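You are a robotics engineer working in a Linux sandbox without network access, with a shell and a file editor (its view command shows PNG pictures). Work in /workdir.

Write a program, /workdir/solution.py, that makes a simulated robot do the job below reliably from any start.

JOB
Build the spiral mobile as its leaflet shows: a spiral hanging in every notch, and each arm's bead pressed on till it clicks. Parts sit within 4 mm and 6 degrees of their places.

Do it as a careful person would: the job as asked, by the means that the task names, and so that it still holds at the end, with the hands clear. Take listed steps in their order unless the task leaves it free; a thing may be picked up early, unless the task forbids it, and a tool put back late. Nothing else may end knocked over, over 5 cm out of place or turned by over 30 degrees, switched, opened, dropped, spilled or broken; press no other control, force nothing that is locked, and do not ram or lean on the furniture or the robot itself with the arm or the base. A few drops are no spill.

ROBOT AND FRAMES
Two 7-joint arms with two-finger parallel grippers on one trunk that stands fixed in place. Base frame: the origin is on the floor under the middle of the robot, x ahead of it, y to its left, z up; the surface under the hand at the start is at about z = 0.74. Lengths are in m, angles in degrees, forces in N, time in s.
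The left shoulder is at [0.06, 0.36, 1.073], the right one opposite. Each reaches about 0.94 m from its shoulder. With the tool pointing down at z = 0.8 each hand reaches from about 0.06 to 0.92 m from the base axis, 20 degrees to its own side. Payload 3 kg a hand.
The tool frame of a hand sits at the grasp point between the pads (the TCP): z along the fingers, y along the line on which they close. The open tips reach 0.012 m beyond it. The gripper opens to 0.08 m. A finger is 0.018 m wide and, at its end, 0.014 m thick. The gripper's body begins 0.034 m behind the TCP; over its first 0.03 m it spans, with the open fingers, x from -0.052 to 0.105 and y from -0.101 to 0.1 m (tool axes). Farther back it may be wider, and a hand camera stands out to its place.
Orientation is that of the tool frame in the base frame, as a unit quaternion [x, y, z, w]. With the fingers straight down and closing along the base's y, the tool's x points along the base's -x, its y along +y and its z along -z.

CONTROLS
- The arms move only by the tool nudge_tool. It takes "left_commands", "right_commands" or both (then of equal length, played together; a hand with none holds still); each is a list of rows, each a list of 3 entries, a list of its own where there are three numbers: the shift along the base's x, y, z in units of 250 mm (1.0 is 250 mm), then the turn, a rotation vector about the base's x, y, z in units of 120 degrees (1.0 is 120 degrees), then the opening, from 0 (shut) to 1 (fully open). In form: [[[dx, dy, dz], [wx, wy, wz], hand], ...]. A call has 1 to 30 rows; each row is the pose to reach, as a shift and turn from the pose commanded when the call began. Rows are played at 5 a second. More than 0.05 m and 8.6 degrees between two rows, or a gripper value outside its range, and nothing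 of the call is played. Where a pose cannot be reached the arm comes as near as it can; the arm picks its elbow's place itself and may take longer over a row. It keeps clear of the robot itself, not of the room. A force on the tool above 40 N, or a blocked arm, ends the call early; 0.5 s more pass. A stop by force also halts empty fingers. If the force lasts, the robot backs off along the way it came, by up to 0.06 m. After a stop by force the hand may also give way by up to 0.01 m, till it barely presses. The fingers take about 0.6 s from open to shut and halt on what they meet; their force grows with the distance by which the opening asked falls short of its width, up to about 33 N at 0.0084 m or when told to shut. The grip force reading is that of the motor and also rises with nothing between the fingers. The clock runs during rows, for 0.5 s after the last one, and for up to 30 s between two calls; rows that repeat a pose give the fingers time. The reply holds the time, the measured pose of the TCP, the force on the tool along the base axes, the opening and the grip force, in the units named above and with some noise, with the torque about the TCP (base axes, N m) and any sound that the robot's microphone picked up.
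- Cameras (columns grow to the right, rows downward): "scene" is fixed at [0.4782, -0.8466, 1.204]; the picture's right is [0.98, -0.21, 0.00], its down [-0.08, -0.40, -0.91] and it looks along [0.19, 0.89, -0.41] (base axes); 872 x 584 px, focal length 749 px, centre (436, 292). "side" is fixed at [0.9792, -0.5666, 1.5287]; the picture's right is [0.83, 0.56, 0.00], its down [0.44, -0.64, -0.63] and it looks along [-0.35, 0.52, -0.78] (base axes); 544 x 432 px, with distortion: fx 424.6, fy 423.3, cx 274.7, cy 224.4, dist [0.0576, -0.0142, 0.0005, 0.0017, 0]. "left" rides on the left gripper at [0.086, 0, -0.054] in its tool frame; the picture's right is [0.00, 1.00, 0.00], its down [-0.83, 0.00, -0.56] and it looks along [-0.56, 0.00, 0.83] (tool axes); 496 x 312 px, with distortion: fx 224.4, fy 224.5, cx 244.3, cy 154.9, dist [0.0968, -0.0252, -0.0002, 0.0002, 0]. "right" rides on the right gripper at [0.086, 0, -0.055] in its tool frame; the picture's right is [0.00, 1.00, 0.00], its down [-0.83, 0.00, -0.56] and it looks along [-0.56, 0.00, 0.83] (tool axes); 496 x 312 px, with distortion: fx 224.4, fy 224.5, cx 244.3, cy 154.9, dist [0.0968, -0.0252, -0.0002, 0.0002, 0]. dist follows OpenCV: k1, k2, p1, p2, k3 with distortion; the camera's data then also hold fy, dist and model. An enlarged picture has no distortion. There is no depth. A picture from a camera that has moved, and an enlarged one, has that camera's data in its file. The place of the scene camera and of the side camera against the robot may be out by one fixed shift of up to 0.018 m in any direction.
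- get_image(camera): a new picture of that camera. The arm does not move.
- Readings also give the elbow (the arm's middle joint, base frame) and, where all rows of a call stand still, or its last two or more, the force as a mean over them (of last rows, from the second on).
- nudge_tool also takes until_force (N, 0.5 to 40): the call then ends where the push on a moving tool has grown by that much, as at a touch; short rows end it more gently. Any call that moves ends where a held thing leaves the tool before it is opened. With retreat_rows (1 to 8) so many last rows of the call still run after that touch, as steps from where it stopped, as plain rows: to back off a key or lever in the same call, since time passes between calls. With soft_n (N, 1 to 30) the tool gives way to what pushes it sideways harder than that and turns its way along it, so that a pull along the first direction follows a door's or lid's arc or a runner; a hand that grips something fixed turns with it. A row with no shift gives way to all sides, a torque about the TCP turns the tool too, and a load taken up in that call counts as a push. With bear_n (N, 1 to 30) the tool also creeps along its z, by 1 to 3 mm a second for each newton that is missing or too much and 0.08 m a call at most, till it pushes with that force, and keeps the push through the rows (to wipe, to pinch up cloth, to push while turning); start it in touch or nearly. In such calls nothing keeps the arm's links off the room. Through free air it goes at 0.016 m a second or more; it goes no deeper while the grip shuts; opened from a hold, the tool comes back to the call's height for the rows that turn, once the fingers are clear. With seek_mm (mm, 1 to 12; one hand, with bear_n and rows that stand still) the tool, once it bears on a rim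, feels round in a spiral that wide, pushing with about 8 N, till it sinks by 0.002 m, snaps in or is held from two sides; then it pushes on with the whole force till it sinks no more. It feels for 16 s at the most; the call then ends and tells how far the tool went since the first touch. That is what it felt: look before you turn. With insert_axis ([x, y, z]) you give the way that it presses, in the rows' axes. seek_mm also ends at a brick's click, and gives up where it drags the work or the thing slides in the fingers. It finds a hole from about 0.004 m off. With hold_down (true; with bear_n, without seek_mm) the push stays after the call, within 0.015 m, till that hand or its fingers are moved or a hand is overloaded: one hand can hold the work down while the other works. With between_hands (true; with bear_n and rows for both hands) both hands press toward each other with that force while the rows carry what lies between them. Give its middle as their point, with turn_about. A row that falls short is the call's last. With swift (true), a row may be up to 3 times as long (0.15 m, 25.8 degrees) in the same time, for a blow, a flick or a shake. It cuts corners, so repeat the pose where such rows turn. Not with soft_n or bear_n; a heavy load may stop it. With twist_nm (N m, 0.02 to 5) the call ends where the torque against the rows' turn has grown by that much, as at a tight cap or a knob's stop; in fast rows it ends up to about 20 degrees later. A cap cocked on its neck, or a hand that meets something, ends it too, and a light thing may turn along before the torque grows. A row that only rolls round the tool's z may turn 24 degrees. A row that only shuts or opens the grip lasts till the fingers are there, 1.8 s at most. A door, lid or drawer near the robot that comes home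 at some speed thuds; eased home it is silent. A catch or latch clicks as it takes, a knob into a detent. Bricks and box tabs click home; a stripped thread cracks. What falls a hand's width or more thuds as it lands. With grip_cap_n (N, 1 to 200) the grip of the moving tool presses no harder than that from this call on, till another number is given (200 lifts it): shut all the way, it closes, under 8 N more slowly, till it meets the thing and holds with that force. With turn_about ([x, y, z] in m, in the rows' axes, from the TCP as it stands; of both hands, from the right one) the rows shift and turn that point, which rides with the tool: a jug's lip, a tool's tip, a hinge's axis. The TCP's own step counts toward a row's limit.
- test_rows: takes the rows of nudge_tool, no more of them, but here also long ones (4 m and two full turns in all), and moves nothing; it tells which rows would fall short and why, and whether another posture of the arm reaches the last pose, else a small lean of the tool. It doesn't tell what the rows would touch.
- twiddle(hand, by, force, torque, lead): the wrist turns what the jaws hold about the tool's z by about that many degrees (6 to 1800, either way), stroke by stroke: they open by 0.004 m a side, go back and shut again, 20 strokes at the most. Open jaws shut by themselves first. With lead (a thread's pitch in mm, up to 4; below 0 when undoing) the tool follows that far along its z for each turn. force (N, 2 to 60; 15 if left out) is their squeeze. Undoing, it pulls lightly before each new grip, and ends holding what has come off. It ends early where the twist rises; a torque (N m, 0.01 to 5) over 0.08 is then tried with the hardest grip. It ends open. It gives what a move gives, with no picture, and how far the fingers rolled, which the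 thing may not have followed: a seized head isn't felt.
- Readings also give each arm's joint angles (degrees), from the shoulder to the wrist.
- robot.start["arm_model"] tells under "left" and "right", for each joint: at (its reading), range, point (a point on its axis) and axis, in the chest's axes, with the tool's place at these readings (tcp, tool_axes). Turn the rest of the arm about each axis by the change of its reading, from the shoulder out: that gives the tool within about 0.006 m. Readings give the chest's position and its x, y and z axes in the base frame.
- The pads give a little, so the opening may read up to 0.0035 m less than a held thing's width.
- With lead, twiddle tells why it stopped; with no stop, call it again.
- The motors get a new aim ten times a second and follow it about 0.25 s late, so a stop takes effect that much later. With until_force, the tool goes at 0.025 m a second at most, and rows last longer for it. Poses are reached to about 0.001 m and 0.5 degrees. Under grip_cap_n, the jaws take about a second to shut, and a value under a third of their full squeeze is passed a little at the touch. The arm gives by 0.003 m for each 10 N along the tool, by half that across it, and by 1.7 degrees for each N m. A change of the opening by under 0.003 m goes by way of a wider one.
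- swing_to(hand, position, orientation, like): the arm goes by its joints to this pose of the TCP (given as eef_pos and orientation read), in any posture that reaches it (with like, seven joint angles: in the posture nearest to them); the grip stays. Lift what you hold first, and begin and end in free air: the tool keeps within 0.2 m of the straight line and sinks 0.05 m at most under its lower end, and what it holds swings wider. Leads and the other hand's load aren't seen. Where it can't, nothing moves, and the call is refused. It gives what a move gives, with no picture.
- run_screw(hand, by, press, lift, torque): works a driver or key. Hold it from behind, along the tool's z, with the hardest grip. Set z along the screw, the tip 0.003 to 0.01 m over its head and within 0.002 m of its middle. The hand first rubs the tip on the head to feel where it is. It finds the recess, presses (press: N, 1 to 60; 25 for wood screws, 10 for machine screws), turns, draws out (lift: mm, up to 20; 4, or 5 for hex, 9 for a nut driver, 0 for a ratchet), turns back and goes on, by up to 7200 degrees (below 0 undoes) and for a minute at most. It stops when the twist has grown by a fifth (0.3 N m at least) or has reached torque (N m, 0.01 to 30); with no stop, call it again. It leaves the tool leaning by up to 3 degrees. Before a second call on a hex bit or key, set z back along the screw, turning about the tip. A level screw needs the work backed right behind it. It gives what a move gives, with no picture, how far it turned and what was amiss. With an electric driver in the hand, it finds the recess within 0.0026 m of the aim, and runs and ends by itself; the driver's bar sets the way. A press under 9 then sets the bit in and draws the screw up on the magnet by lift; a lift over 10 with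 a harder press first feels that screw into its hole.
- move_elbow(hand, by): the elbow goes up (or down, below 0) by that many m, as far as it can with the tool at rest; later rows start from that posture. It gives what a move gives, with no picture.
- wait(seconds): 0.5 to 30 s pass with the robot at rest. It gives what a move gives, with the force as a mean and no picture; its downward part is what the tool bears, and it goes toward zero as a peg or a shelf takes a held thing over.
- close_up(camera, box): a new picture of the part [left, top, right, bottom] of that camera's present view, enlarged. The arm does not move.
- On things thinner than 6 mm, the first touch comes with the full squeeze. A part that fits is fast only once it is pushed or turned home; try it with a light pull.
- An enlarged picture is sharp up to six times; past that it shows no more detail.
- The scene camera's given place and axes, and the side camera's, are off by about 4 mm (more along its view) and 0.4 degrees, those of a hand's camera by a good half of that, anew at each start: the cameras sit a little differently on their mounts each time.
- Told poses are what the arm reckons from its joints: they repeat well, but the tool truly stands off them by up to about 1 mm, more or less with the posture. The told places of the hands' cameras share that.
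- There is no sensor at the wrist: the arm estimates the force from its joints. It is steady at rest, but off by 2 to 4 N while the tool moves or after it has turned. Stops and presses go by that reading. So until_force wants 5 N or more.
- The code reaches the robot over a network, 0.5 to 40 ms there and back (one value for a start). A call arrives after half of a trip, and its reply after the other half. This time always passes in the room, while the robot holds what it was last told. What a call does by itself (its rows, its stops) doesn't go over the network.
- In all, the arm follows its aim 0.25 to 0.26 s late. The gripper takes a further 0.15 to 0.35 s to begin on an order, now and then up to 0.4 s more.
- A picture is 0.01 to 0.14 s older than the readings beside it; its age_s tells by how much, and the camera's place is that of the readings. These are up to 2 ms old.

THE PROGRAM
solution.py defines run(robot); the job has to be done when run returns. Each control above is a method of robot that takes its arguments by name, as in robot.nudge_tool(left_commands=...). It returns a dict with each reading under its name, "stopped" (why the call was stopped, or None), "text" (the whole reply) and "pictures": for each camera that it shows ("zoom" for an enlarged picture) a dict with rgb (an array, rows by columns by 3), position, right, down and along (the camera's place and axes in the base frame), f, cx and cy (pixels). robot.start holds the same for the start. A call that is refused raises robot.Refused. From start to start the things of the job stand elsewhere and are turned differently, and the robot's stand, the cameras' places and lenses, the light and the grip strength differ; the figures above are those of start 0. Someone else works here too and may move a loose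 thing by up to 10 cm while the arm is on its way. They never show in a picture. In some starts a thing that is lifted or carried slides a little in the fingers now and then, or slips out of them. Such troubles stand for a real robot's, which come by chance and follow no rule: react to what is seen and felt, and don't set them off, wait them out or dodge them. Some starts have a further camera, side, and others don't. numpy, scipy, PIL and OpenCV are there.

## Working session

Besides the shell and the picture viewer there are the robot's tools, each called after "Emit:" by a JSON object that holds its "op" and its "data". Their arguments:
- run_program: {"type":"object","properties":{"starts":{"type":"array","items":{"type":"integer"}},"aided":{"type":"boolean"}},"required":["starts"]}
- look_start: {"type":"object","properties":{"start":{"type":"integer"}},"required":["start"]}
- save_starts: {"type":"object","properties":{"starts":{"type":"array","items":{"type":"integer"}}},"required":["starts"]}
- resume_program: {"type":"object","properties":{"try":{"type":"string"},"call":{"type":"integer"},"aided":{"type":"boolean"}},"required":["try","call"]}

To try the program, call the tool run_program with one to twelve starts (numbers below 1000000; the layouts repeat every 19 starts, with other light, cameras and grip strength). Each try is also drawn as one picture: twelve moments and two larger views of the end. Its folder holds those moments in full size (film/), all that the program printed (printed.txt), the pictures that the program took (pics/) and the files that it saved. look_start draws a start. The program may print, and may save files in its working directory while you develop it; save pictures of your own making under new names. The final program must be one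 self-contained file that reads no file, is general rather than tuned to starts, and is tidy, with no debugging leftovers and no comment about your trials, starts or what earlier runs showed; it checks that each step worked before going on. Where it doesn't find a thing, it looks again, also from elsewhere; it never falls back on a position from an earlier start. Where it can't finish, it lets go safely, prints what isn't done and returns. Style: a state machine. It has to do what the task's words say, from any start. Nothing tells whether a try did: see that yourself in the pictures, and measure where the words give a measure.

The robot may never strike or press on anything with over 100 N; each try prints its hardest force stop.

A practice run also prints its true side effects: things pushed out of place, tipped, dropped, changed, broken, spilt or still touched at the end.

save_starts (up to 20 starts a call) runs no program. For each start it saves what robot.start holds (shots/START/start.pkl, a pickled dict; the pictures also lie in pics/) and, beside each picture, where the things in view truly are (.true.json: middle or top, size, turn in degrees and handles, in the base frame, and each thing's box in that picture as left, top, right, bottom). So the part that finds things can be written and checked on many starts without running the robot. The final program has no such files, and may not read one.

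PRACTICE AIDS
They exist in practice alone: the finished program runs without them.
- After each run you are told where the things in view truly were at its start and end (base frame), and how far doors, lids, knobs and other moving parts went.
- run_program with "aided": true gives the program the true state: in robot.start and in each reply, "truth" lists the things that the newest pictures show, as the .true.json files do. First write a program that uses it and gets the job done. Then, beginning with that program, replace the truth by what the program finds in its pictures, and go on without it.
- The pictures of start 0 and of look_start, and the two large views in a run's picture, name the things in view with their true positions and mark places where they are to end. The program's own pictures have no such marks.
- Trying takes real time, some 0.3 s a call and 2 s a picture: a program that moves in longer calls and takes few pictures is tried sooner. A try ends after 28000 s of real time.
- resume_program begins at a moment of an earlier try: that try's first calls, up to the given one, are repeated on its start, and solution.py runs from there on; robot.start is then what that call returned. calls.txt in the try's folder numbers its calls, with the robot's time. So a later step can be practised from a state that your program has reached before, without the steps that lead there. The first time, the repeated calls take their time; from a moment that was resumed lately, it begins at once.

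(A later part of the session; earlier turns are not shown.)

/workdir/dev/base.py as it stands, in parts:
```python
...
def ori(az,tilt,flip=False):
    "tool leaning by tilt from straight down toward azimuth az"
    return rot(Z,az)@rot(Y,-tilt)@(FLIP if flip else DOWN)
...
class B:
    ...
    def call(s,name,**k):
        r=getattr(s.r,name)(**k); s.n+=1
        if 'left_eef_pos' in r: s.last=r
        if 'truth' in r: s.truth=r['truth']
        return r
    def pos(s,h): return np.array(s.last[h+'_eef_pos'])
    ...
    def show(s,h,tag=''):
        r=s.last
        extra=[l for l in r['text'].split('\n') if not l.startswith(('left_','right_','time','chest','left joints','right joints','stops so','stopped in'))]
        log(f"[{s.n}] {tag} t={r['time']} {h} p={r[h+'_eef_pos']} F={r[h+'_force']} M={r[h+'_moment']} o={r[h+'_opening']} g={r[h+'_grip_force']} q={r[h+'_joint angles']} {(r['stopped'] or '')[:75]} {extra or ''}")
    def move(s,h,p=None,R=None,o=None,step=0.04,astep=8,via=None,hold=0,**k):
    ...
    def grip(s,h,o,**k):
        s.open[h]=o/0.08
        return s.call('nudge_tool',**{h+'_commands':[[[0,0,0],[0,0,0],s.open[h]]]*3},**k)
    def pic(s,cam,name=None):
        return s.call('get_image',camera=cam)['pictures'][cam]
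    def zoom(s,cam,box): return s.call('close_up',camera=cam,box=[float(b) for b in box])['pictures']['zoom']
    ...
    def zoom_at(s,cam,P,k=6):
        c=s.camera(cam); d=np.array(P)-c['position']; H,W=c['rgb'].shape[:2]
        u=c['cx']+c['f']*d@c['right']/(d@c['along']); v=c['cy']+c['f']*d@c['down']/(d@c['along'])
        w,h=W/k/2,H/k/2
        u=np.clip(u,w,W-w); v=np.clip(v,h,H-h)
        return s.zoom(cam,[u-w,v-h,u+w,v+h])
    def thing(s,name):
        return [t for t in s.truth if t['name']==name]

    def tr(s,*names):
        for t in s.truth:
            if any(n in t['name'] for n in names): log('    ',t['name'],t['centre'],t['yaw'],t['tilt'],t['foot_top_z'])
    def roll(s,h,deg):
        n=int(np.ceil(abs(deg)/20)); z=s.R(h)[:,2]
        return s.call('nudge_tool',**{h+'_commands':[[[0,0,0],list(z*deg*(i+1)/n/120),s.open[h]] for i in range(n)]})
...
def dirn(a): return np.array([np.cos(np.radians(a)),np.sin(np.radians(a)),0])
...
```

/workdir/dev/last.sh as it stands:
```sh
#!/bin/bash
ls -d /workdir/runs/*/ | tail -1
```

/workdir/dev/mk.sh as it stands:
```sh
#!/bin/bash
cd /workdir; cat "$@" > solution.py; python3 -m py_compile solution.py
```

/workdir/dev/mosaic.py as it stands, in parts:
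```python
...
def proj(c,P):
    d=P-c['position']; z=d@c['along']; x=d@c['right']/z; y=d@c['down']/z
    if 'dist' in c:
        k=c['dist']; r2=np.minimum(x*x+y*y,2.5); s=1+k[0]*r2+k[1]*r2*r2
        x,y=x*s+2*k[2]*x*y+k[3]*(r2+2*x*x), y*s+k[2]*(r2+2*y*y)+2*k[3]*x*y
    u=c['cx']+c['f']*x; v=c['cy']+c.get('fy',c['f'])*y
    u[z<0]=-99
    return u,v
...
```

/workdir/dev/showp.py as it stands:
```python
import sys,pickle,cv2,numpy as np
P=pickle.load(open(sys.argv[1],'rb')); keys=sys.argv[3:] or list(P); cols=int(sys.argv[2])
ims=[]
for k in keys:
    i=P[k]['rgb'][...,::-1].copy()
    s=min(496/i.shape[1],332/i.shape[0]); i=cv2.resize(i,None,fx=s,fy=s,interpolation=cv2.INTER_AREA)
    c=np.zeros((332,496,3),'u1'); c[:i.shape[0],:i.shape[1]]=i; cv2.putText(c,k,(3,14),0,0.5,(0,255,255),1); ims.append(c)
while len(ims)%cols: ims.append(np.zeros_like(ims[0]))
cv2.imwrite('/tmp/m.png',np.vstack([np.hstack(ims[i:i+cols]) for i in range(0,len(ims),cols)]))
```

View /tmp/m.png

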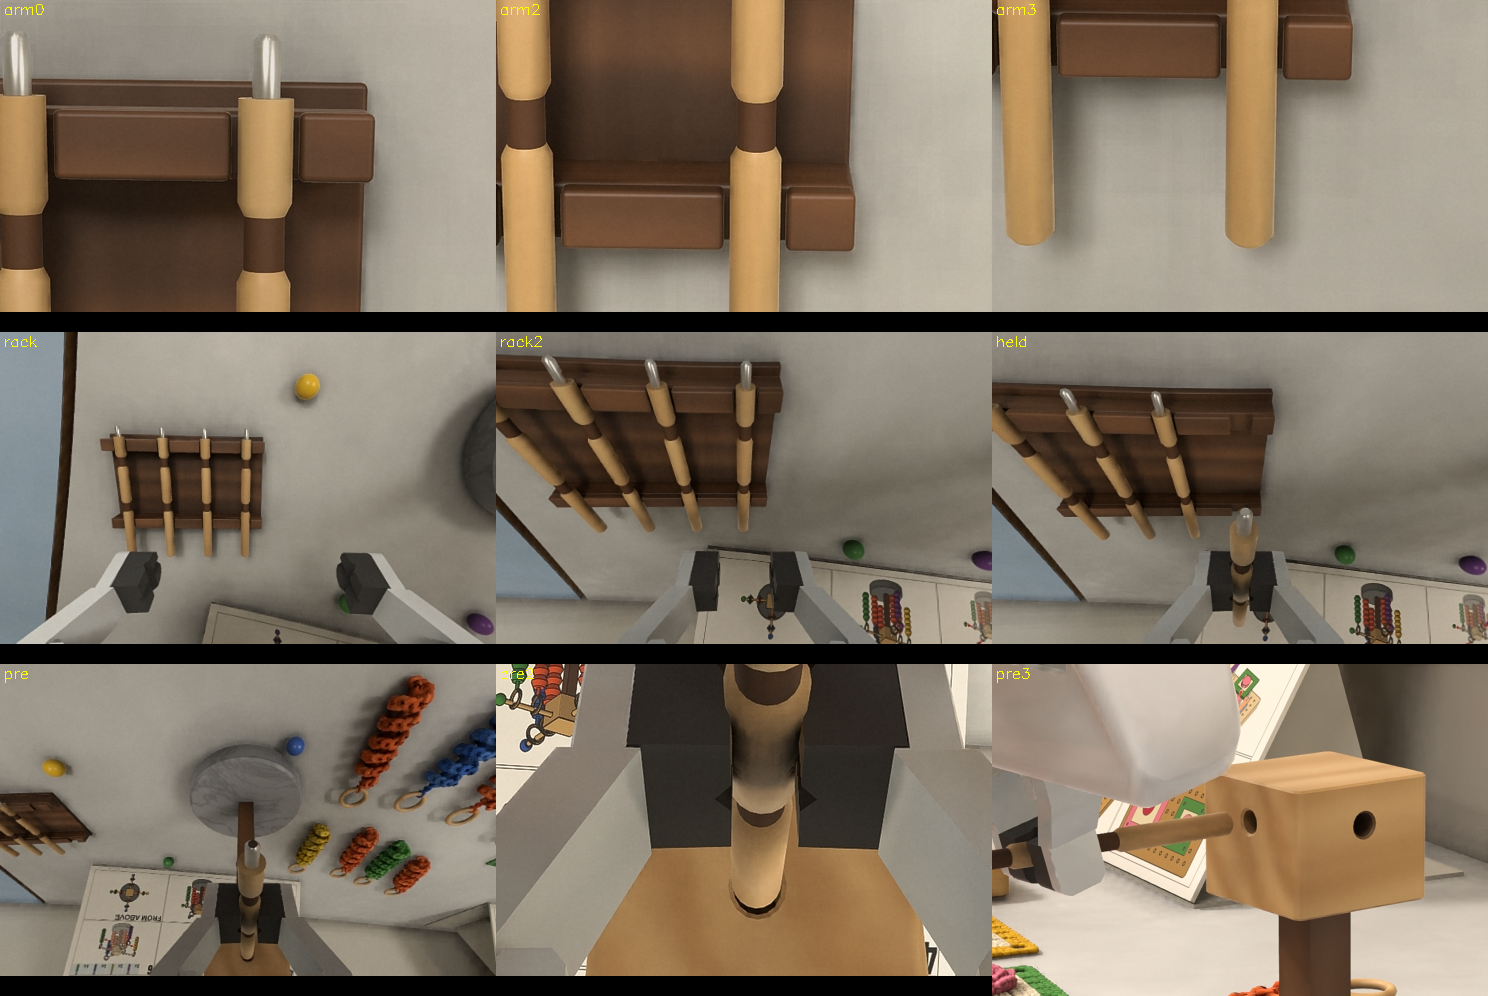

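```bash
cd /workdir; python3 - <<'E'
import pickle,numpy as np,cv2,sys
sys.path.insert(0,'dev'); from mosaic import proj
P=pickle.load(open('runs/011_start3/P.pkl','rb'))
a=np.radians(14); d=np.array([np.cos(a),np.sin(a),0]); n=np.array([-d[1],d[0],0]); c=np.array([0.685,-0.224,0.76])
s=np.arange(-0.07,0.07,0.0001); t=np.arange(-0.012,0.012,0.0001)
G=c+s[None,:,None]*d+t[:,None,None]*n
M=np.zeros((len(t),len(s),3),'u1')
for i in range(4):
    u,v=proj(P['arm%d'%i],G); im=cv2.remap(P['arm%d'%i]['rgb'],u.astype('f4'),v.astype('f4'),1); m=im.sum(2)>30; m=cv2.erode(m.astype('u1'),np.ones((5,5)))>0; M[m]=im[m]
for k in range(0,1400,50): cv2.line(M,(k,0),(k,20 if k%100 else 40),(255,0,0),1)
cv2.imwrite('/tmp/m.png',M[...,::-1])
rb=M[...,0].astype(float)-M[...,2]
for x in (250,500,1000,1200): 
    r=np.where((M[:,x,1]>100)&(rb[:,x]>45))[0]; print(x,r.min(),r.max())
E
cat > dev/e1.py <<'E'
def run(robot):
    b=B(robot); h='right'; P={}
    H=np.array([0.579,0.025,0.934]); d=dirn(10)
    for i in range(8):
        b.move(h,b.pos(h)+d*0.004,step=0.002,until_force=6); b.show(h); P['s%d'%i]=b.zoom_at('scene',H-d*0.05,5); 
        b.truth=[t for t in b.truth if t['centre'][2]>0.9]; b.tr('arm','hub')
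        if b.last['stopped']: break
    b.grip(h,0.025); b.move(h,b.pos(h)+[0,0,0.05]); P['rel']=b.zoom_at('scene',H-d*0.05,5); b.truth=[t for t in b.truth if t['centre'][2]>0.9]; b.tr('arm','hub')
    b.grip(h,0.08); b.move(h,[0.5,-0.2,1.0],ori(0,0))
    P['f1']=b.zoom(h,[90,200,190,290]); P['f2']=b.zoom(h,[296,200,396,290])
    pickle.dump(P,open('P.pkl','wb'))
E
dev/mk.sh dev/base.py dev/e1.py; tail -1 runs/011_start3/calls.txt; cp /tmp/m.png /tmp/m2.png
```

```text
250 110 184
500 103 182
1000 96 175
1200 94 174
79 101.0 s close_up
```

View /tmp/m2.png

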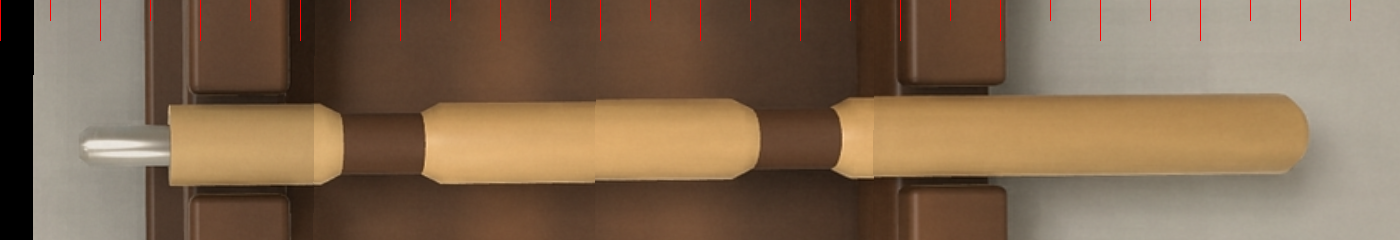

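Emit:
{"op": "resume_program", "data": {"try": "runs/011_start3", "call": 79, "aided": true}}

```text
start 3: the program ran to its end; ended at 116 s after 24 calls; force stops 0; side effects: none; picture: runs/012_start3/film.png
truly, at the start (base frame, m): mobile foot middle [0.632, 0.024, 0.755], turned 100.0 degrees; mobile post middle [0.651, -0.119, 0.749], turned -111.0 degrees; mobile hub middle [0.495, -0.155, 0.762], turned 123.0 degrees; mobile arm middle [0.685, -0.224, 0.76], turned -76.0 degrees; mobile spiral middle [0.498, 0.151, 0.754], turned -82.0 degrees; mobile spiral middle [0.711, 0.299, 0.754], turned -86.0 degrees; mobile arm middle [0.693, -0.259, 0.76], turned -76.0 degrees; mobile spiral middle [0.689, 0.234, 0.754], turned -83.0 degrees; mobile spiral middle [0.493, 0.24, 0.754], turned -98.0 degrees; mobile arm middle [0.702, -0.294, 0.76], turned -76.0 degrees; mobile spiral middle [0.506, 0.315, 0.754], turned -88.0 degrees; mobile spiral middle [0.689, 0.154, 0.754], turned -89.0 degrees; mobile arm middle [0.711, -0.329, 0.76], turned -76.0 degrees; mobile spiral middle [0.745, 0.376, 0.754], turned -74.0 degrees; mobile spiral middle [0.542, 0.405, 0.754], turned -66.0 degrees; end bead middle [0.776, -0.087, 0.749], turned -46.0 degrees
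truly, at the end (base frame, m): mobile foot middle [0.578, 0.025, 0.755], turned -170.0 degrees; mobile post middle [0.578, 0.025, 0.835], turned -170.0 degrees; mobile hub middle [0.579, 0.025, 0.926], turned -170.0 degrees; mobile arm middle [0.509, 0.012, 0.931], turned -80.0 degrees; mobile spiral middle [0.498, 0.151, 0.754], turned -82.0 degrees; mobile spiral middle [0.711, 0.299, 0.754], turned -86.0 degrees; mobile arm middle [0.694, -0.259, 0.76], turned -76.0 degrees; mobile spiral middle [0.689, 0.234, 0.754], turned -83.0 degrees; mobile spiral middle [0.493, 0.24, 0.754], turned -98.0 degrees; mobile arm middle [0.702, -0.294, 0.76], turned -76.0 degrees; mobile spiral middle [0.506, 0.315, 0.754], turned -88.0 degrees; mobile spiral middle [0.689, 0.154, 0.754], turned -89.0 degrees; mobile arm middle [0.711, -0.329, 0.76], turned -76.0 degrees; mobile spiral middle [0.745, 0.376, 0.754], turned -74.0 degrees; mobile spiral middle [0.542, 0.405, 0.754], turned -66.0 degrees; end bead middle [0.776, -0.087, 0.749], turned -46.0 degrees
```

```bash
cd /workdir; D=$(dev/last.sh); sed -e 's/q=\[[^]]*\]//' $D/log.txt | cut -c1-200; python3 dev/showp.py $D/P.pkl 3 rel f1 f2
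```

```text
[1]  t=102.2 right p=[0.4738, 0.006, 0.9356] F=[-0.7, -0.8, 0.0] M=[0.04, -0.04, -0.15] o=0.0068 g=38.6   
     mobile hub [0.579, 0.025, 0.926] -171.0 0 [0.904, 0.948]
     mobile arm [0.486, 0.008, 0.934] -80.0 90 [0.929, 0.939]
[4]  t=103.3 right p=[0.4775, 0.0067, 0.9355] F=[0.9, 0.4, 1.1] M=[-0.05, 0.21, 0.04] o=0.0068 g=38.8   
     mobile hub [0.579, 0.025, 0.926] -171.0 0 [0.904, 0.948]
     mobile arm [0.49, 0.009, 0.934] -80.0 90 [0.929, 0.939]
[6]  t=104.5 right p=[0.4819, 0.0079, 0.9363] F=[-0.6, 0.8, -0.1] M=[-0.03, -0.11, 0.06] o=0.0068 g=38.8   
     mobile hub [0.58, 0.025, 0.926] -171.0 1 [0.904, 0.948]
     mobile arm [0.494, 0.01, 0.935] -80.0 90 [0.93, 0.94]
[8]  t=105.6 right p=[0.4862, 0.0079, 0.9358] F=[-0.2, 0.2, 0.5] M=[0.1, 0.1, -0.09] o=0.0068 g=39.0   
     mobile hub [0.58, 0.025, 0.926] -171.0 1 [0.904, 0.948]
     mobile arm [0.498, 0.01, 0.934] -80.0 90 [0.929, 0.939]
[10]  t=106.7 right p=[0.4902, 0.0091, 0.9361] F=[-0.5, 0.3, -0.2] M=[-0.15, -0.08, 0.05] o=0.0068 g=38.6   
     mobile hub [0.581, 0.025, 0.926] -170.0 2 [0.903, 0.949]
     mobile arm [0.502, 0.011, 0.935] -80.0 90 [0.93, 0.94]
[12]  t=107.8 right p=[0.4937, 0.0097, 0.936] F=[0.3, 0.9, -0.4] M=[-0.21, 0.0, -0.03] o=0.0068 g=38.8   
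     mobile hub [0.582, 0.026, 0.926] -170.0 2 [0.903, 0.949]
     mobile arm [0.506, 0.012, 0.935] -80.0 90 [0.93, 0.94]
[14]  t=109.0 right p=[0.4979, 0.0104, 0.9357] F=[-0.1, -0.8, 0.4] M=[0.05, -0.07, 0.02] o=0.0068 g=38.6   
     mobile hub [0.582, 0.025, 0.926] -170.0 1 [0.903, 0.949]
     mobile arm [0.51, 0.013, 0.934] -80.0 90 [0.929, 0.939]
[16]  t=110.1 right p=[0.5016, 0.0105, 0.9361] F=[0.5, 0.2, -1.2] M=[0.07, -0.05, -0.21] o=0.0068 g=39.4   
     mobile hub [0.583, 0.025, 0.926] -170.0 3 [0.903, 0.949]
     mobile arm [0.514, 0.013, 0.935] -80.0 90 [0.93, 0.94]
     mobile hub [0.579, 0.025, 0.926] -170.0 0 [0.904, 0.948]
     mobile arm [0.509, 0.012, 0.931] -80.0 93 [0.924, 0.939]
```

View /tmp/m.png

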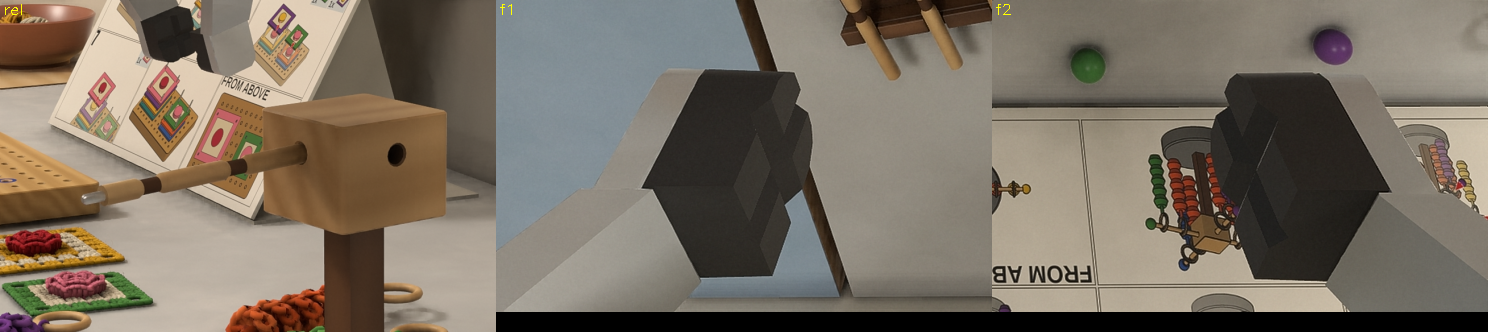

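```bash
cd /workdir; cat > dev/kin.py <<'E'
import numpy as np, pickle,sys
from scipy.spatial.transform import Rotation as Rot
sys.path.insert(0,'/workdir/dev')
from base import *
st=pickle.load(open('/workdir/shots/0/start.pkl','rb'))
class Arm:
    def __init__(s,h):
        m=st['arm_model'][h]; s.at=np.array(m['at']); s.lim=np.array(m['range']); s.pt=np.array(m['point'])+[0,0,1.073]; s.ax=np.array(m['axis']); s.ax/=np.linalg.norm(s.ax,axis=1)[:,None]
        s.tcp=np.array(m['tcp'])+[0,0,1.073]; s.R=np.array(m['tool_axes']).T
    def fk(s,q):
        R=np.eye(3); t=np.zeros(3); P=[];A=[]
        Rs=Rot.from_rotvec(s.ax*np.radians(q-s.at)[:,None]).as_matrix()
        for i in range(7):
            P.append(R@s.pt[i]+t); A.append(R@s.ax[i])
            t=t+R@(s.pt[i]-Rs[i]@s.pt[i]); R=R@Rs[i]
        return R@s.tcp+t,R@s.R,np.array(P),np.array(A)
    def ik(s,p,R,q,it=60,null=0.15):
        q=np.array(q,float); mid=s.lim.mean(1); half=(s.lim[:,1]-s.lim[:,0])/2
        for k in range(it):
            pp,RR,P,A=s.fk(q); e=np.r_[p-pp,0.3*Rot.from_matrix(R@RR.T).as_rotvec()]
            J=np.vstack([np.cross(A,pp-P).T,0.3*A.T]); Ji=J.T@np.linalg.inv(J@J.T+1e-4*np.eye(6))
            g=-((q-mid)/half)**7*null*(k<it-10)
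            d=Ji@e+(np.eye(7)-Ji@J)@g; d*=min(1,0.3/max(1e-9,np.abs(d).max()))
            q=np.clip(q+np.degrees(d),s.lim[:,0],s.lim[:,1])
        return q,np.linalg.norm(e),np.minimum(q-s.lim[:,0],s.lim[:,1]-q),P
    def track(s,poses,q):
        worst=0
        for (p0,R0),(p1,R1) in zip(poses,poses[1:]):
            w=Rot.from_matrix(R1@R0.T).as_rotvec(); n=int(max(np.linalg.norm(w)/0.2,np.linalg.norm(p1-p0)/0.06))+1
            for i in range(1,n+1):
                q,e,m,P=s.ik(p0+(p1-p0)*i/n,Rot.from_rotvec(w*i/n).as_matrix()@R0,q,it=16); worst=max(worst,e)
        return q,worst,m,P
if __name__=='__main__':
    L=Arm('left')
    for foot in ([0.58,0.03],[0.66,0.03],[0.74,0.03],[0.82,-0.03]):
        print('foot',foot)
        for az in (0,-20,-35,-45,-60,-75,-90):
          for r,z in((0.06,0.88),(0.17,0.93)):
            p0=np.array([0.55,0.28,0.95]); R0=ori(0,0,True)
            q,e,m,P=L.ik(p0,R0,[5,10,0,110,0,60,-170])
            p=np.array([*foot,z])-dirn(az)*r
            q,e,m,P=L.track([(p0,R0),(p,ori(az,88,True))],q)
            print(f' az{az:4d} r{r} err {e*1000:5.1f} q',q.round(0),'margin',m.min().round(0),'elbow',P[3].round(2),'wrist',P[4].round(2))
E
python3 dev/kin.py
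```

```text
foot [0.58, 0.03]
 az   0 r0.06 err   0.0 q [  36.   27.   14.  138. -131.   83.  -16.] margin 33.0 elbow [0.22 0.22 1.32] wrist [0.32 0.05 0.97]
 az   0 r0.17 err   0.0 q [  16.   18.   47.  152. -120.   92.  -20.] margin 22.0 elbow [0.19 0.26 1.36] wrist [0.21 0.06 1.02]
 az -20 r0.06 err 196.7 q [118.  99. -61. 144.  30. -33. -90.] margin 0.0 elbow [-0.02  0.06  0.98] wrist [0.34 0.19 0.89]
 az -20 r0.17 err 199.0 q [-39. -99. 122. 167.  24. -33. -78.] margin 0.0 elbow [-0.13  0.11  0.98] wrist [0.24 0.24 0.95]
 az -35 r0.06 err 449.8 q [ -15.   50.   35.  162.  -19.  -33. -209.] margin 0.0 elbow [0.35 0.39 1.22] wrist [0.23 0.24 0.88]
 az -35 r0.17 err 431.0 q [ 152.  -44. -139.  174.  -19.  -33. -209.] margin 0.0 elbow [0.32 0.43 1.26] wrist [0.19 0.27 0.93]
 az -45 r0.06 err 343.9 q [ -24.   59.   37.  151.  -33.  -33. -209.] margin 0.0 elbow [0.36 0.44 1.18] wrist [0.28 0.24 0.85]
 az -45 r0.17 err 781.1 q [ -11.    7.   25.  165.  148.   83. -209.] margin 0.0 elbow [0.18 0.35 1.38] wrist [0.31 0.3  1.01]
 az -60 r0.06 err 594.2 q [ 155.   99.  -48.  156.  164.   62. -209.] margin 0.0 elbow [-0.19  0.17  0.97] wrist [0.19 0.16 0.86]
 az -60 r0.17 err 725.2 q [  16.   12.  -14.  155.  122.   87. -209.] margin 0.0 elbow [0.2  0.34 1.37] wrist [0.37 0.35 1.01]
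 az -75 r0.06 err 606.5 q [ 114.   99.  -63.  150.  164.   99. -209.] margin 0.0 elbow [0.01 0.05 0.99] wrist [0.35 0.24 0.92]
 az -75 r0.17 err 675.5 q [  29.   24.  -34.  140.  107.   98. -209.] margin 0.0 elbow [0.25 0.31 1.34] wrist [0.45 0.39 1.01]
 az -90 r0.06 err 661.2 q [  17.   38.  -11.  119.  100.   93. -209.] margin 0.0 elbow [0.31 0.3  1.27] wrist [0.54 0.3  0.96]
 az -90 r0.17 err 642.8 q [ -11.   30.    6.  122.   83.   91. -209.] margin 0.0 elbow [0.29 0.4  1.31] wrist [0.54 0.41 1.01]
foot [0.66, 0.03]
 az   0 r0.06 err   0.0 q [  41.   32.    2.  127. -135.   73.  -16.] margin 29.0 elbow [0.24 0.2  1.3 ] wrist [0.4  0.05 0.97]
 az   0 r0.17 err   0.0 q [  25.   18.   28.  144. -128.   82.  -21.] margin 30.0 elbow [0.2  0.25 1.35] wrist [0.29 0.06 1.02]
 az -20 r0.06 err 219.6 q [102.  99. -66. 132.  28. -33. -96.] margin 0.0 elbow [0.07 0.04 0.99] wrist [0.42 0.19 0.88]
 az -20 r0.17 err 242.7 q [-59. -99. 116. 158.  23. -33. -84.] margin 0.0 elbow [-0.03  0.06  0.99] wrist [0.31 0.24 0.94]
 az -35 r0.06 err 349.0 q [ -16.   59.   36.  141.  -22.  -33. -209.] margin 0.0 elbow [0.37 0.4  1.18] wrist [0.34 0.2  0.84]
 az -35 r0.17 err 461.6 q [ 164.   99.  -43.  159.  164.   42. -209.] margin 0.0 elbow [-0.22  0.22  0.96] wrist [0.16 0.18 0.86]
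 az -45 r0.06 err 232.2 q [ -26.   69.   42.  131.  -38.  -33. -209.] margin 0.0 elbow [0.37 0.45 1.13] wrist [0.4  0.21 0.83]
 az -45 r0.17 err 694.1 q [ 111.   70.  -75.  157.  164.   89. -209.] margin 0.0 elbow [0.06 0.06 1.2 ] wrist [0.34 0.24 1.  ]
 az -60 r0.06 err  90.5 q [ -43.   90.   55.  114.  -77.  -33. -204.] margin 0.0 elbow [0.34 0.53 1.03] wrist [0.49 0.25 0.81]
 az -60 r0.17 err 647.0 q [  65.   37.  -60.  144.  138.  103. -209.] margin 0.0 elbow [0.22 0.2  1.31] wrist [0.43 0.34 1.01]
 az -75 r0.06 err 147.5 q [ -64.   99.   75.  119.  -66.   13. -209.] margin 0.0 elbow [0.27 0.6  1.  ] wrist [0.54 0.33 0.92]
 az -75 r0.17 err 642.2 q [  23.   31.  -28.  126.  108.   96. -209.] margin 0.0 elbow [0.28 0.31 1.31] wrist [0.52 0.39 1.01]
 az -90 r0.06 err 213.7 q [ -62.   99.   83.  113.  -54.   31. -209.] margin 0.0 elbow [0.28 0.6  1.01] wrist [0.58 0.34 0.98]
 az -90 r0.17 err 446.2 q [ -75.   99.   86.  117.  -49.   43. -209.] margin 0.0 elbow [0.22 0.64 1.02] wrist [0.56 0.44 1.  ]
foot [0.74, 0.03]
 az   0 r0.06 err   0.0 q [  46.   39.  -10.  113. -137.   62.  -14.] margin 27.0 elbow [0.25 0.18 1.27] wrist [0.48 0.05 0.97]
 az   0 r0.17 err   0.0 q [  32.   22.   13.  134. -134.   74.  -21.] margin 30.0 elbow [0.22 0.24 1.33] wrist [0.37 0.06 1.02]
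 az -20 r0.06 err 200.6 q [  85.   97.  -65.  117.   26.  -33. -110.] margin 0.0 elbow [0.17 0.06 1.01] wrist [0.49 0.21 0.86]
 az -20 r0.17 err 271.0 q [  97.   76.  -59.  148.   24.  -33. -118.] margin 0.0 elbow [0.1  0.04 1.12] wrist [0.35 0.25 0.9 ]
 az -35 r0.06 err 240.3 q [ -17.   69.   40.  118.  -26.  -33. -209.] margin 0.0 elbow [0.38 0.4  1.13] wrist [0.45 0.17 0.82]
 az -35 r0.17 err 400.0 q [ 135.   99.  -66.  144.  164.   49. -209.] margin 0.0 elbow [-0.1   0.09  0.99] wrist [0.28 0.1  0.92]
 az -45 r0.06 err 118.3 q [ -28.   80.   50.  109.  -46.  -33. -209.] margin 0.0 elbow [0.37 0.45 1.07] wrist [0.5  0.19 0.82]
 az -45 r0.17 err 587.2 q [ 126.   99.  -66.  147.  164.   64. -209.] margin 0.0 elbow [-0.06  0.07  0.99] wrist [0.32 0.15 0.92]
 az -60 r0.06 err   4.4 q [ -34.   93.   57.   85. -105.  -32. -167.] margin 1.0 elbow [0.36 0.48 1.01] wrist [0.62 0.27 0.8 ]
 az -60 r0.17 err 597.4 q [  86.   93.  -76.  136.  164.  109. -209.] margin 0.0 elbow [0.18 0.06 1.06] wrist [0.47 0.31 0.97]
 az -75 r0.06 err 168.7 q [ -52.   99.   86.  106.  -61.   19. -209.] margin 0.0 elbow [0.32 0.56 1.02] wrist [0.61 0.29 0.99]
 az -75 r0.17 err 236.1 q [ -71.   99.   84.  117.  -57.   27. -209.] margin 0.0 elbow [0.24 0.63 1.02] wrist [0.56 0.41 0.99]
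 az -90 r0.06 err 231.6 q [ -48.   99.   94.   98.  -51.   37. -209.] margin 0.0 elbow [0.33 0.54 1.03] wrist [0.64 0.3  1.05]
 az -90 r0.17 err 224.2 q [ -60.   99.   96.  101.  -47.   47. -209.] margin 0.0 elbow [0.29 0.59 1.03] wrist [0.63 0.4  1.07]
foot [0.82, -0.03]
 az   0 r0.06 err   0.0 q [  53.   54.  -23.   87. -126.   47.  -18.] margin 38.0 elbow [0.27 0.14 1.2 ] wrist [ 0.56 -0.    0.97]
 az   0 r0.17 err   0.0 q [  44.   33.   -2.  113. -131.   64.  -24.] margin 33.0 elbow [0.24 0.19 1.29] wrist [0.45 0.01 1.02]
 az -20 r0.06 err 100.9 q [  72.   99.  -71.   88.   29.  -33. -116.] margin 0.0 elbow [0.23 0.09 1.  ] wrist [0.59 0.13 0.86]
 az -20 r0.17 err 165.4 q [  92.   95.  -72.  124.   20.  -33. -103.] margin 0.0 elbow [0.13 0.04 1.02] wrist [0.48 0.19 0.92]
 az -35 r0.06 err 156.1 q [   1.   75.   31.   86.  -24.  -33. -199.] margin 0.0 elbow [0.38 0.31 1.09] wrist [0.57 0.11 0.8 ]
 az -35 r0.17 err 239.0 q [ -19.   61.   42.  125.  -22.  -33. -209.] margin 0.0 elbow [0.37 0.4  1.18] wrist [0.44 0.18 0.87]
 az -45 r0.06 err  62.2 q [ -16.   92.   56.   80.  -54.  -33. -205.] margin 0.0 elbow [0.38 0.38 1.02] wrist [0.6  0.13 0.81]
 az -45 r0.17 err 100.0 q [ -32.   74.   53.  115.  -44.  -33. -209.] margin 0.0 elbow [0.36 0.47 1.11] wrist [0.51 0.21 0.86]
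 az -60 r0.06 err  95.7 q [  -2.   93.   35.   39.  -93.  -33. -142.] margin 0.0 elbow [0.37 0.3  0.97] wrist [0.73 0.24 0.85]
 az -60 r0.17 err  29.3 q [ -35.   87.   58.   80. -115.  -33. -151.] margin 0.0 elbow [0.36 0.48 1.05] wrist [0.67 0.32 0.86]
 az -75 r0.06 err 251.3 q [ -33.   99.   99.   89.  -58.   23. -209.] margin 0.0 elbow [0.37 0.46 1.04] wrist [0.65 0.2  1.08]
 az -75 r0.17 err 178.8 q [ -50.   99.   95.  100.  -56.   27. -209.] margin 0.0 elbow [0.32 0.55 1.03] wrist [0.64 0.31 1.06]
 az -90 r0.06 err 306.1 q [ -28.   99.  108.   80.  -50.   43. -209.] margin 0.0 elbow [0.38 0.44 1.05] wrist [0.68 0.21 1.14]
 az -90 r0.17 err 265.7 q [ -39.   99.  108.   83.  -48.   51. -209.] margin 0.0 elbow [0.35 0.5  1.05] wrist [0.69 0.32 1.14]
```

```bash
cd /workdir; cat > dev/e1.py <<'E'
def run(robot):
    b=B(robot); h='left'; P={}
    b.move('right',[0.5,-0.35,1.05],ori(0,0)); b.pic('scene')
    s=min(b.thing('mobile spiral'),key=lambda t:np.hypot(t['centre'][0]-0.506,t['centre'][1]-0.315)); c=np.array(s['centre']); az=s['yaw']+90
    b.move(h,[0.5,0.3,1.0],ori(0,0)); b.roll(h,180)
    ring=c+dirn(az)*0.0565; g=ring-dirn(az)*0.052; g[2]=0.7545
    b.move(h,g+[0,0,0.12],ori(az,25,True)); b.show(h); P['v']=b.pic(h); P['ring']=b.zoom_at(h,ring,4); P['body']=b.zoom_at(h,c,1.8); 
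    b.move(h,g+[0,0,0.05],ori(az,0,True),o=0.05); b.move(h,g,step=0.01); b.grip(h,0,grip_cap_n=15); b.show(h,'grip'); P['g']=b.pic(h)
    b.move(h,g+[0,0,0.1]); b.truth=[]; P['l']=b.pic(h); b.truth=[t for t in b.truth if t['centre'][2]>0.8]; b.tr('spiral')
    b.move(h,[0.36,0.15,0.95]); b.move(h,[0.33,0.0,0.92],ori(25,30,True)); b.show(h)
    b.move(h,[0.33,0.0,0.90],ori(25,60,True)); b.show(h)
    H=np.array([0.579,0.025,0]); d=dirn(10)
    b.move(h,H-d*0.16+[0,0,0.929-0.052],ori(10,90,True)); b.show(h); P['pre']=b.pic(h);  P['pre2']=b.zoom_at('scene',H-d*0.14+[0,0,0.9],2.5); b.truth=[t for t in b.truth if t['centre'][2]>0.8]; b.tr('spiral','arm')
    pickle.dump(P,open('P.pkl','wb'))
E
dev/mk.sh dev/base.py dev/e1.py; tail -1 runs/012_start3/calls.txt
```

```text
103 116.0 s close_up
```

Emit:
{"op": "resume_program", "data": {"try": "runs/012_start3", "call": 103, "aided": true}}

```text
start 3: the program ran to its end; ended at 138 s after 22 calls; force stops 0; side effects: mobile spiral3 is still touched; picture: runs/013_start3/film.png
truly, at the start (base frame, m): mobile foot middle [0.632, 0.024, 0.755], turned 100.0 degrees; mobile post middle [0.651, -0.119, 0.749], turned -111.0 degrees; mobile hub middle [0.495, -0.155, 0.762], turned 123.0 degrees; mobile arm middle [0.685, -0.224, 0.76], turned -76.0 degrees; mobile spiral middle [0.498, 0.151, 0.754], turned -82.0 degrees; mobile spiral middle [0.711, 0.299, 0.754], turned -86.0 degrees; mobile arm middle [0.693, -0.259, 0.76], turned -76.0 degrees; mobile spiral middle [0.689, 0.234, 0.754], turned -83.0 degrees; mobile spiral middle [0.493, 0.24, 0.754], turned -98.0 degrees; mobile arm middle [0.702, -0.294, 0.76], turned -76.0 degrees; mobile spiral middle [0.506, 0.315, 0.754], turned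 -88.0 degrees; mobile spiral middle [0.689, 0.154, 0.754], turned -89.0 degrees; mobile arm middle [0.711, -0.329, 0.76], turned -76.0 degrees; mobile spiral middle [0.745, 0.376, 0.754], turned -74.0 degrees; mobile spiral middle [0.542, 0.405, 0.754], turned -66.0 degrees; end bead middle [0.776, -0.087, 0.749], turned -46.0 degrees
truly, at the end (base frame, m): mobile foot middle [0.578, 0.025, 0.755], turned -170.0 degrees; mobile post middle [0.578, 0.025, 0.835], turned -170.0 degrees; mobile hub middle [0.579, 0.025, 0.926], turned -170.0 degrees; mobile arm middle [0.509, 0.012, 0.931], turned -80.0 degrees; mobile spiral middle [0.498, 0.151, 0.754], turned -82.0 degrees; mobile spiral middle [0.711, 0.299, 0.754], turned -86.0 degrees; mobile arm middle [0.694, -0.259, 0.76], turned -76.0 degrees; mobile spiral middle [0.689, 0.234, 0.754], turned -83.0 degrees; mobile spiral middle [0.493, 0.24, 0.754], turned -98.0 degrees; mobile arm middle [0.702, -0.294, 0.76], turned -76.0 degrees; mobile spiral middle [0.422, -0.002, 0.872], turned -80.0 degrees; mobile spiral middle [0.689, 0.154, 0.754], turned -89.0 degrees; mobile arm middle [0.711, -0.329, 0.76], turned -76.0 degrees; mobile spiral middle [0.745, 0.376, 0.754], turned -74.0 degrees; mobile spiral middle [0.542, 0.405, 0.754], turned -66.0 degrees; end bead middle [0.776, -0.087, 0.749], turned -46.0 degrees
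```

```bash
cd /workdir; D=$(dev/last.sh); cat $D/log.txt | cut -c1-240; python3 dev/showp.py $D/P.pkl 3 v ring body g pre pre2; tail -1 $D/calls.txt
```

```text
[5]  t=122.8 left p=[0.5108, 0.3143, 0.8752] F=[1.9, 2.0, 8.0] M=[0.25, -0.02, 0.03] o=0.08 g=0.1 q=[48.9, 12.1, -55.1, 150.7, -74.4, -11.1, -104.1]  
[12] grip t=128.9 left p=[0.5109, 0.3164, 0.7548] F=[5.1, 3.5, 10.2] M=[0.07, -0.23, 0.11] o=0.027 g=15.1 q=[-10.4, 26.4, 11.3, 142.6, -24.5, 12.4, -154.6]  
     mobile spiral [0.505, 0.315, 0.853] -88.0 90 [0.839, 0.867]
[17]  t=133.7 left p=[0.3304, -0.0002, 0.9203] F=[2.1, 2.4, 6.8] M=[0.07, -0.06, 0.14] o=0.027 g=14.7 q=[-25.7, -32.8, 90.7, 148.8, 6.2, 30.8, -95.4]  
[18]  t=135.3 left p=[0.3309, -0.0, 0.9001] F=[-0.5, 1.8, 6.2] M=[0.15, 0.14, 0.02] o=0.027 g=14.8 q=[-26.4, -57.3, 103.3, 146.0, -4.8, 33.9, -73.3]  
[19]  t=137.8 left p=[0.4215, -0.0027, 0.8765] F=[-0.6, 2.9, 4.2] M=[0.26, 0.08, -0.09] o=0.027 g=14.9 q=[-41.4, -72.8, 111.8, 137.8, -59.3, 30.2, -23.5]  
     mobile arm [0.509, 0.012, 0.931] -80.0 93 [0.924, 0.939]
     mobile spiral [0.422, -0.002, 0.872] -80.0 0 [0.798, 0.946]
125 137.8 s close_up
```

View /tmp/m.png

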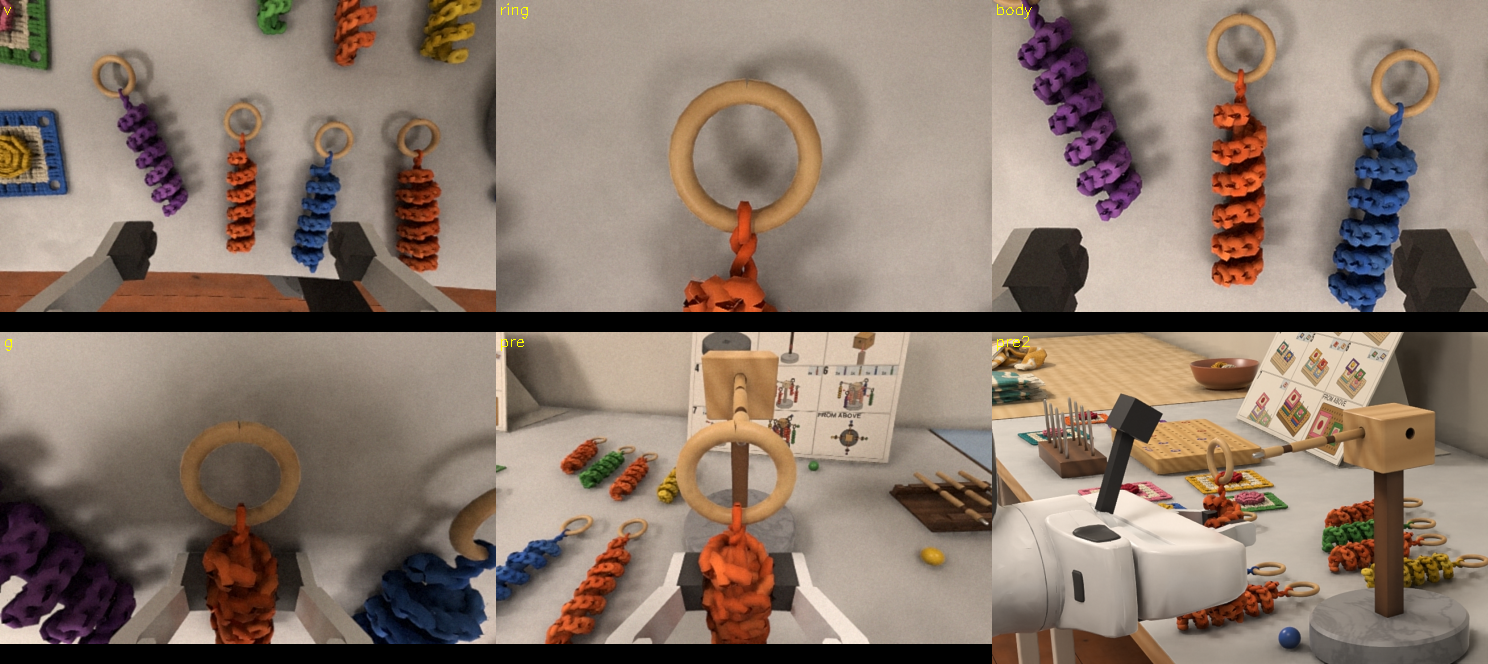

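```bash
cd /workdir; cat > dev/e1.py <<'E'
def run(robot):
    b=B(robot); h='left'; P={}
    H=np.array([0.579,0.025,0]); d=dirn(10)
    def T(*n): b.truth=[t for t in b.truth if t['centre'][2]>0.8]; b.tr(*n)
    b.move(h,H-d*0.0595+[0,0,0.931-0.052],step=0.01); b.show(h); P['in']=b.pic(h); P['in2']=b.zoom_at('scene',H-d*0.1+[0,0,0.93],4); T('spiral','arm','hub')
    b.move(h,b.pos(h)+[0,0,-0.0075],step=0.003); b.show(h); P['low']=b.zoom_at('scene',H-d*0.1+[0,0,0.93],4); T('spiral','arm','hub')
    b.grip(h,0.05); b.move(h,b.pos(h)-d*0.1,step=0.02); b.show(h); P['out']=b.pic(h); P['out2']=b.zoom_at('scene',H-d*0.06+[0,0,0.87],2.5); T('spiral','arm','hub','post')
    b.call('wait',seconds=2); b.pic('scene'); T('spiral','arm','hub','post')
    b.move(h,[0.36,0.1,0.98],ori(25,60,True)); b.show(h); b.move(h,[0.4,0.25,1.03],ori(0,0,True)); b.show(h); b.roll(h,-180); b.show(h)
    h='right'
    c=np.array([0.776,-0.087,0.7535])
    b.move(h,c+[0,0,0.2],ori(0,0)); b.show(h)
    b.move(h,c+[0,0,0.07],ori(0,0),o=0.04); P['bead']=b.zoom_at(h,c-[0,0,0.006],6); b.tr('bead')
    t=b.thing('end bead')[0]['centre']; c[:2]=t[:2]
    b.move(h,c,step=0.01); b.show(h); b.grip(h,0); b.show(h); b.move(h,c+[0,0,0.2]); P['b']=b.zoom_at(h,b.pos(h),4); b.tr('bead'); b.show(h)
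    pickle.dump(P,open('P.pkl','wb'))
E
dev/mk.sh dev/base.py dev/e1.py
```

```text
(no output)
```

Emit:
{"op": "resume_program", "data": {"try": "runs/013_start3", "call": 125, "aided": true}}

```text
start 3: the program ran to its end; ended at 165 s after 23 calls; force stops 0; side effects: mobile bead green is still touched; picture: runs/014_start3/film.png
truly, at the start (base frame, m): mobile foot middle [0.632, 0.024, 0.755], turned 100.0 degrees; mobile post middle [0.651, -0.119, 0.749], turned -111.0 degrees; mobile hub middle [0.495, -0.155, 0.762], turned 123.0 degrees; mobile arm middle [0.685, -0.224, 0.76], turned -76.0 degrees; mobile spiral middle [0.498, 0.151, 0.754], turned -82.0 degrees; mobile spiral middle [0.711, 0.299, 0.754], turned -86.0 degrees; mobile arm middle [0.693, -0.259, 0.76], turned -76.0 degrees; mobile spiral middle [0.689, 0.234, 0.754], turned -83.0 degrees; mobile spiral middle [0.493, 0.24, 0.754], turned -98.0 degrees; mobile arm middle [0.702, -0.294, 0.76], turned -76.0 degrees; mobile spiral middle [0.506, 0.315, 0.754], turned -88.0 degrees; mobile spiral middle [0.689, 0.154, 0.754], turned -89.0 degrees; mobile arm middle [0.711, -0.329, 0.76], turned -76.0 degrees; mobile spiral middle [0.745, 0.376, 0.754], turned -74.0 degrees; mobile spiral middle [0.542, 0.405, 0.754], turned -66.0 degrees; end bead middle [0.776, -0.087, 0.749], turned -46.0 degrees
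truly, at the end (base frame, m): mobile foot middle [0.578, 0.025, 0.755], turned -170.0 degrees; mobile post middle [0.578, 0.025, 0.835], turned -170.0 degrees; mobile hub middle [0.578, 0.025, 0.926], turned -170.0 degrees; mobile arm middle [0.509, 0.012, 0.931], turned -80.0 degrees; mobile spiral middle [0.498, 0.151, 0.754], turned -82.0 degrees; mobile spiral middle [0.711, 0.299, 0.754], turned -86.0 degrees; mobile arm middle [0.694, -0.259, 0.76], turned -76.0 degrees; mobile spiral middle [0.689, 0.234, 0.754], turned -83.0 degrees; mobile spiral middle [0.493, 0.24, 0.754], turned -98.0 degrees; mobile arm middle [0.702, -0.294, 0.76], turned -76.0 degrees; mobile spiral middle [0.522, 0.015, 0.866], turned -80.0 degrees; mobile spiral middle [0.689, 0.154, 0.754], turned -89.0 degrees; mobile arm middle [0.711, -0.329, 0.76], turned -76.0 degrees; mobile spiral middle [0.745, 0.376, 0.754], turned -74.0 degrees; mobile spiral middle [0.542, 0.405, 0.754], turned -66.0 degrees; end bead middle [0.776, -0.087, 0.95], turned -46.0 degrees
```

```bash
cd /workdir; D=$(dev/last.sh); cat $D/log.txt | cut -c1-200; python3 dev/showp.py $D/P.pkl 3 in low out out2 bead b; tail -1 $D/calls.txt
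```

```text
[1]  t=140.6 left p=[0.5205, 0.0149, 0.8794] F=[-0.3, 2.3, 3.7] M=[0.34, 0.07, 0.08] o=0.027 g=14.7 q=[-55.0, -83.3, 107.1, 129.8, -67.3, 18.4, -16.1]  
     mobile hub [0.579, 0.025, 0.926] -170.0 0 [0.904, 0.948]
     mobile arm [0.509, 0.012, 0.931] -80.0 93 [0.924, 0.939]
     mobile spiral [0.521, 0.015, 0.875] -80.0 0 [0.8, 0.949]
[5]  t=141.7 left p=[0.5201, 0.0148, 0.8722] F=[1.2, 4.3, 4.7] M=[0.37, 0.18, -0.04] o=0.027 g=14.9 q=[-55.2, -83.7, 107.9, 129.4, -66.9, 18.7, -15.7]  
     mobile hub [0.579, 0.025, 0.926] -170.0 0 [0.904, 0.948]
     mobile arm [0.509, 0.012, 0.931] -80.0 93 [0.924, 0.939]
     mobile spiral [0.521, 0.015, 0.867] -80.0 0 [0.793, 0.942]
[8]  t=145.0 left p=[0.4216, -0.0016, 0.8724] F=[0.4, 4.1, 2.6] M=[0.39, 0.09, -0.26] o=0.0502 g=0.1 q=[-41.7, -73.0, 112.3, 137.7, -59.3, 30.2, -23.0]  
     mobile post [0.578, 0.025, 0.835] -170.0 0 [0.746, 0.924]
     mobile hub [0.578, 0.025, 0.926] -170.0 0 [0.904, 0.948]
     mobile arm [0.509, 0.012, 0.931] -80.0 93 [0.923, 0.939]
     mobile spiral [0.522, 0.015, 0.866] -80.0 2 [0.791, 0.941]
     mobile post [0.578, 0.025, 0.835] -170.0 0 [0.746, 0.924]
     mobile hub [0.578, 0.025, 0.926] -170.0 0 [0.904, 0.948]
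     mobile arm [0.509, 0.012, 0.931] -80.0 93 [0.923, 0.939]
     mobile spiral [0.522, 0.015, 0.866] -80.0 2 [0.791, 0.941]
[13]  t=149.2 left p=[0.3602, 0.1003, 0.9789] F=[0.9, 2.7, 4.7] M=[0.12, 0.02, -0.06] o=0.0502 g=0.0 q=[-6.8, -35.7, 68.4, 159.6, -47.6, 38.0, -56.5]  
[14]  t=151.5 left p=[0.3994, 0.2496, 1.0312] F=[3.5, 0.6, 10.0] M=[0.29, -0.37, 0.07] o=0.0502 g=0.0 q=[33.1, -32.7, -15.1, 155.7, -9.3, 56.3, -154.8]  
[15]  t=153.8 left p=[0.4003, 0.2501, 1.0309] F=[0.1, 1.0, 0.9] M=[-0.05, -0.02, 0.04] o=0.0502 g=0.0 q=[-1.8, -33.2, 19.3, 155.5, 13.1, 56.8, 7.9]  
[16]  t=157.9 right p=[0.776, -0.087, 0.9547] F=[0.0, 0.0, -1.6] M=[0.1, 0.09, -0.11] o=0.08 g=0.0 q=[37.5, 51.6, -28.3, 62.0, 23.2, 71.6, 11.4]  
     end bead [0.776, -0.087, 0.749] -46.0 0 [0.74, 0.757]
[20]  t=162.0 right p=[0.7761, -0.0865, 0.7526] F=[1.4, 0.6, -0.3] M=[0.02, 0.2, 0.12] o=0.04 g=0.0 q=[35.3, 69.4, -24.1, 59.6, 27.3, 56.1, 10.0]  
[21]  t=163.7 right p=[0.7761, -0.0865, 0.7526] F=[1.7, 0.6, -0.5] M=[0.03, 0.28, 0.07] o=0.0189 g=39.1 q=[35.3, 69.4, -24.1, 59.6, 27.3, 56.1, 10.0]  
     end bead [0.776, -0.087, 0.95] -46.0 0 [0.941, 0.959]
[23]  t=165.4 right p=[0.7757, -0.0865, 0.9536] F=[0.6, 1.2, -3.1] M=[-0.05, 0.13, -0.03] o=0.0189 g=38.2 q=[37.9, 51.8, -28.7, 62.1, 23.2, 71.5, 11.2]  
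148 165.4 s close_up
```

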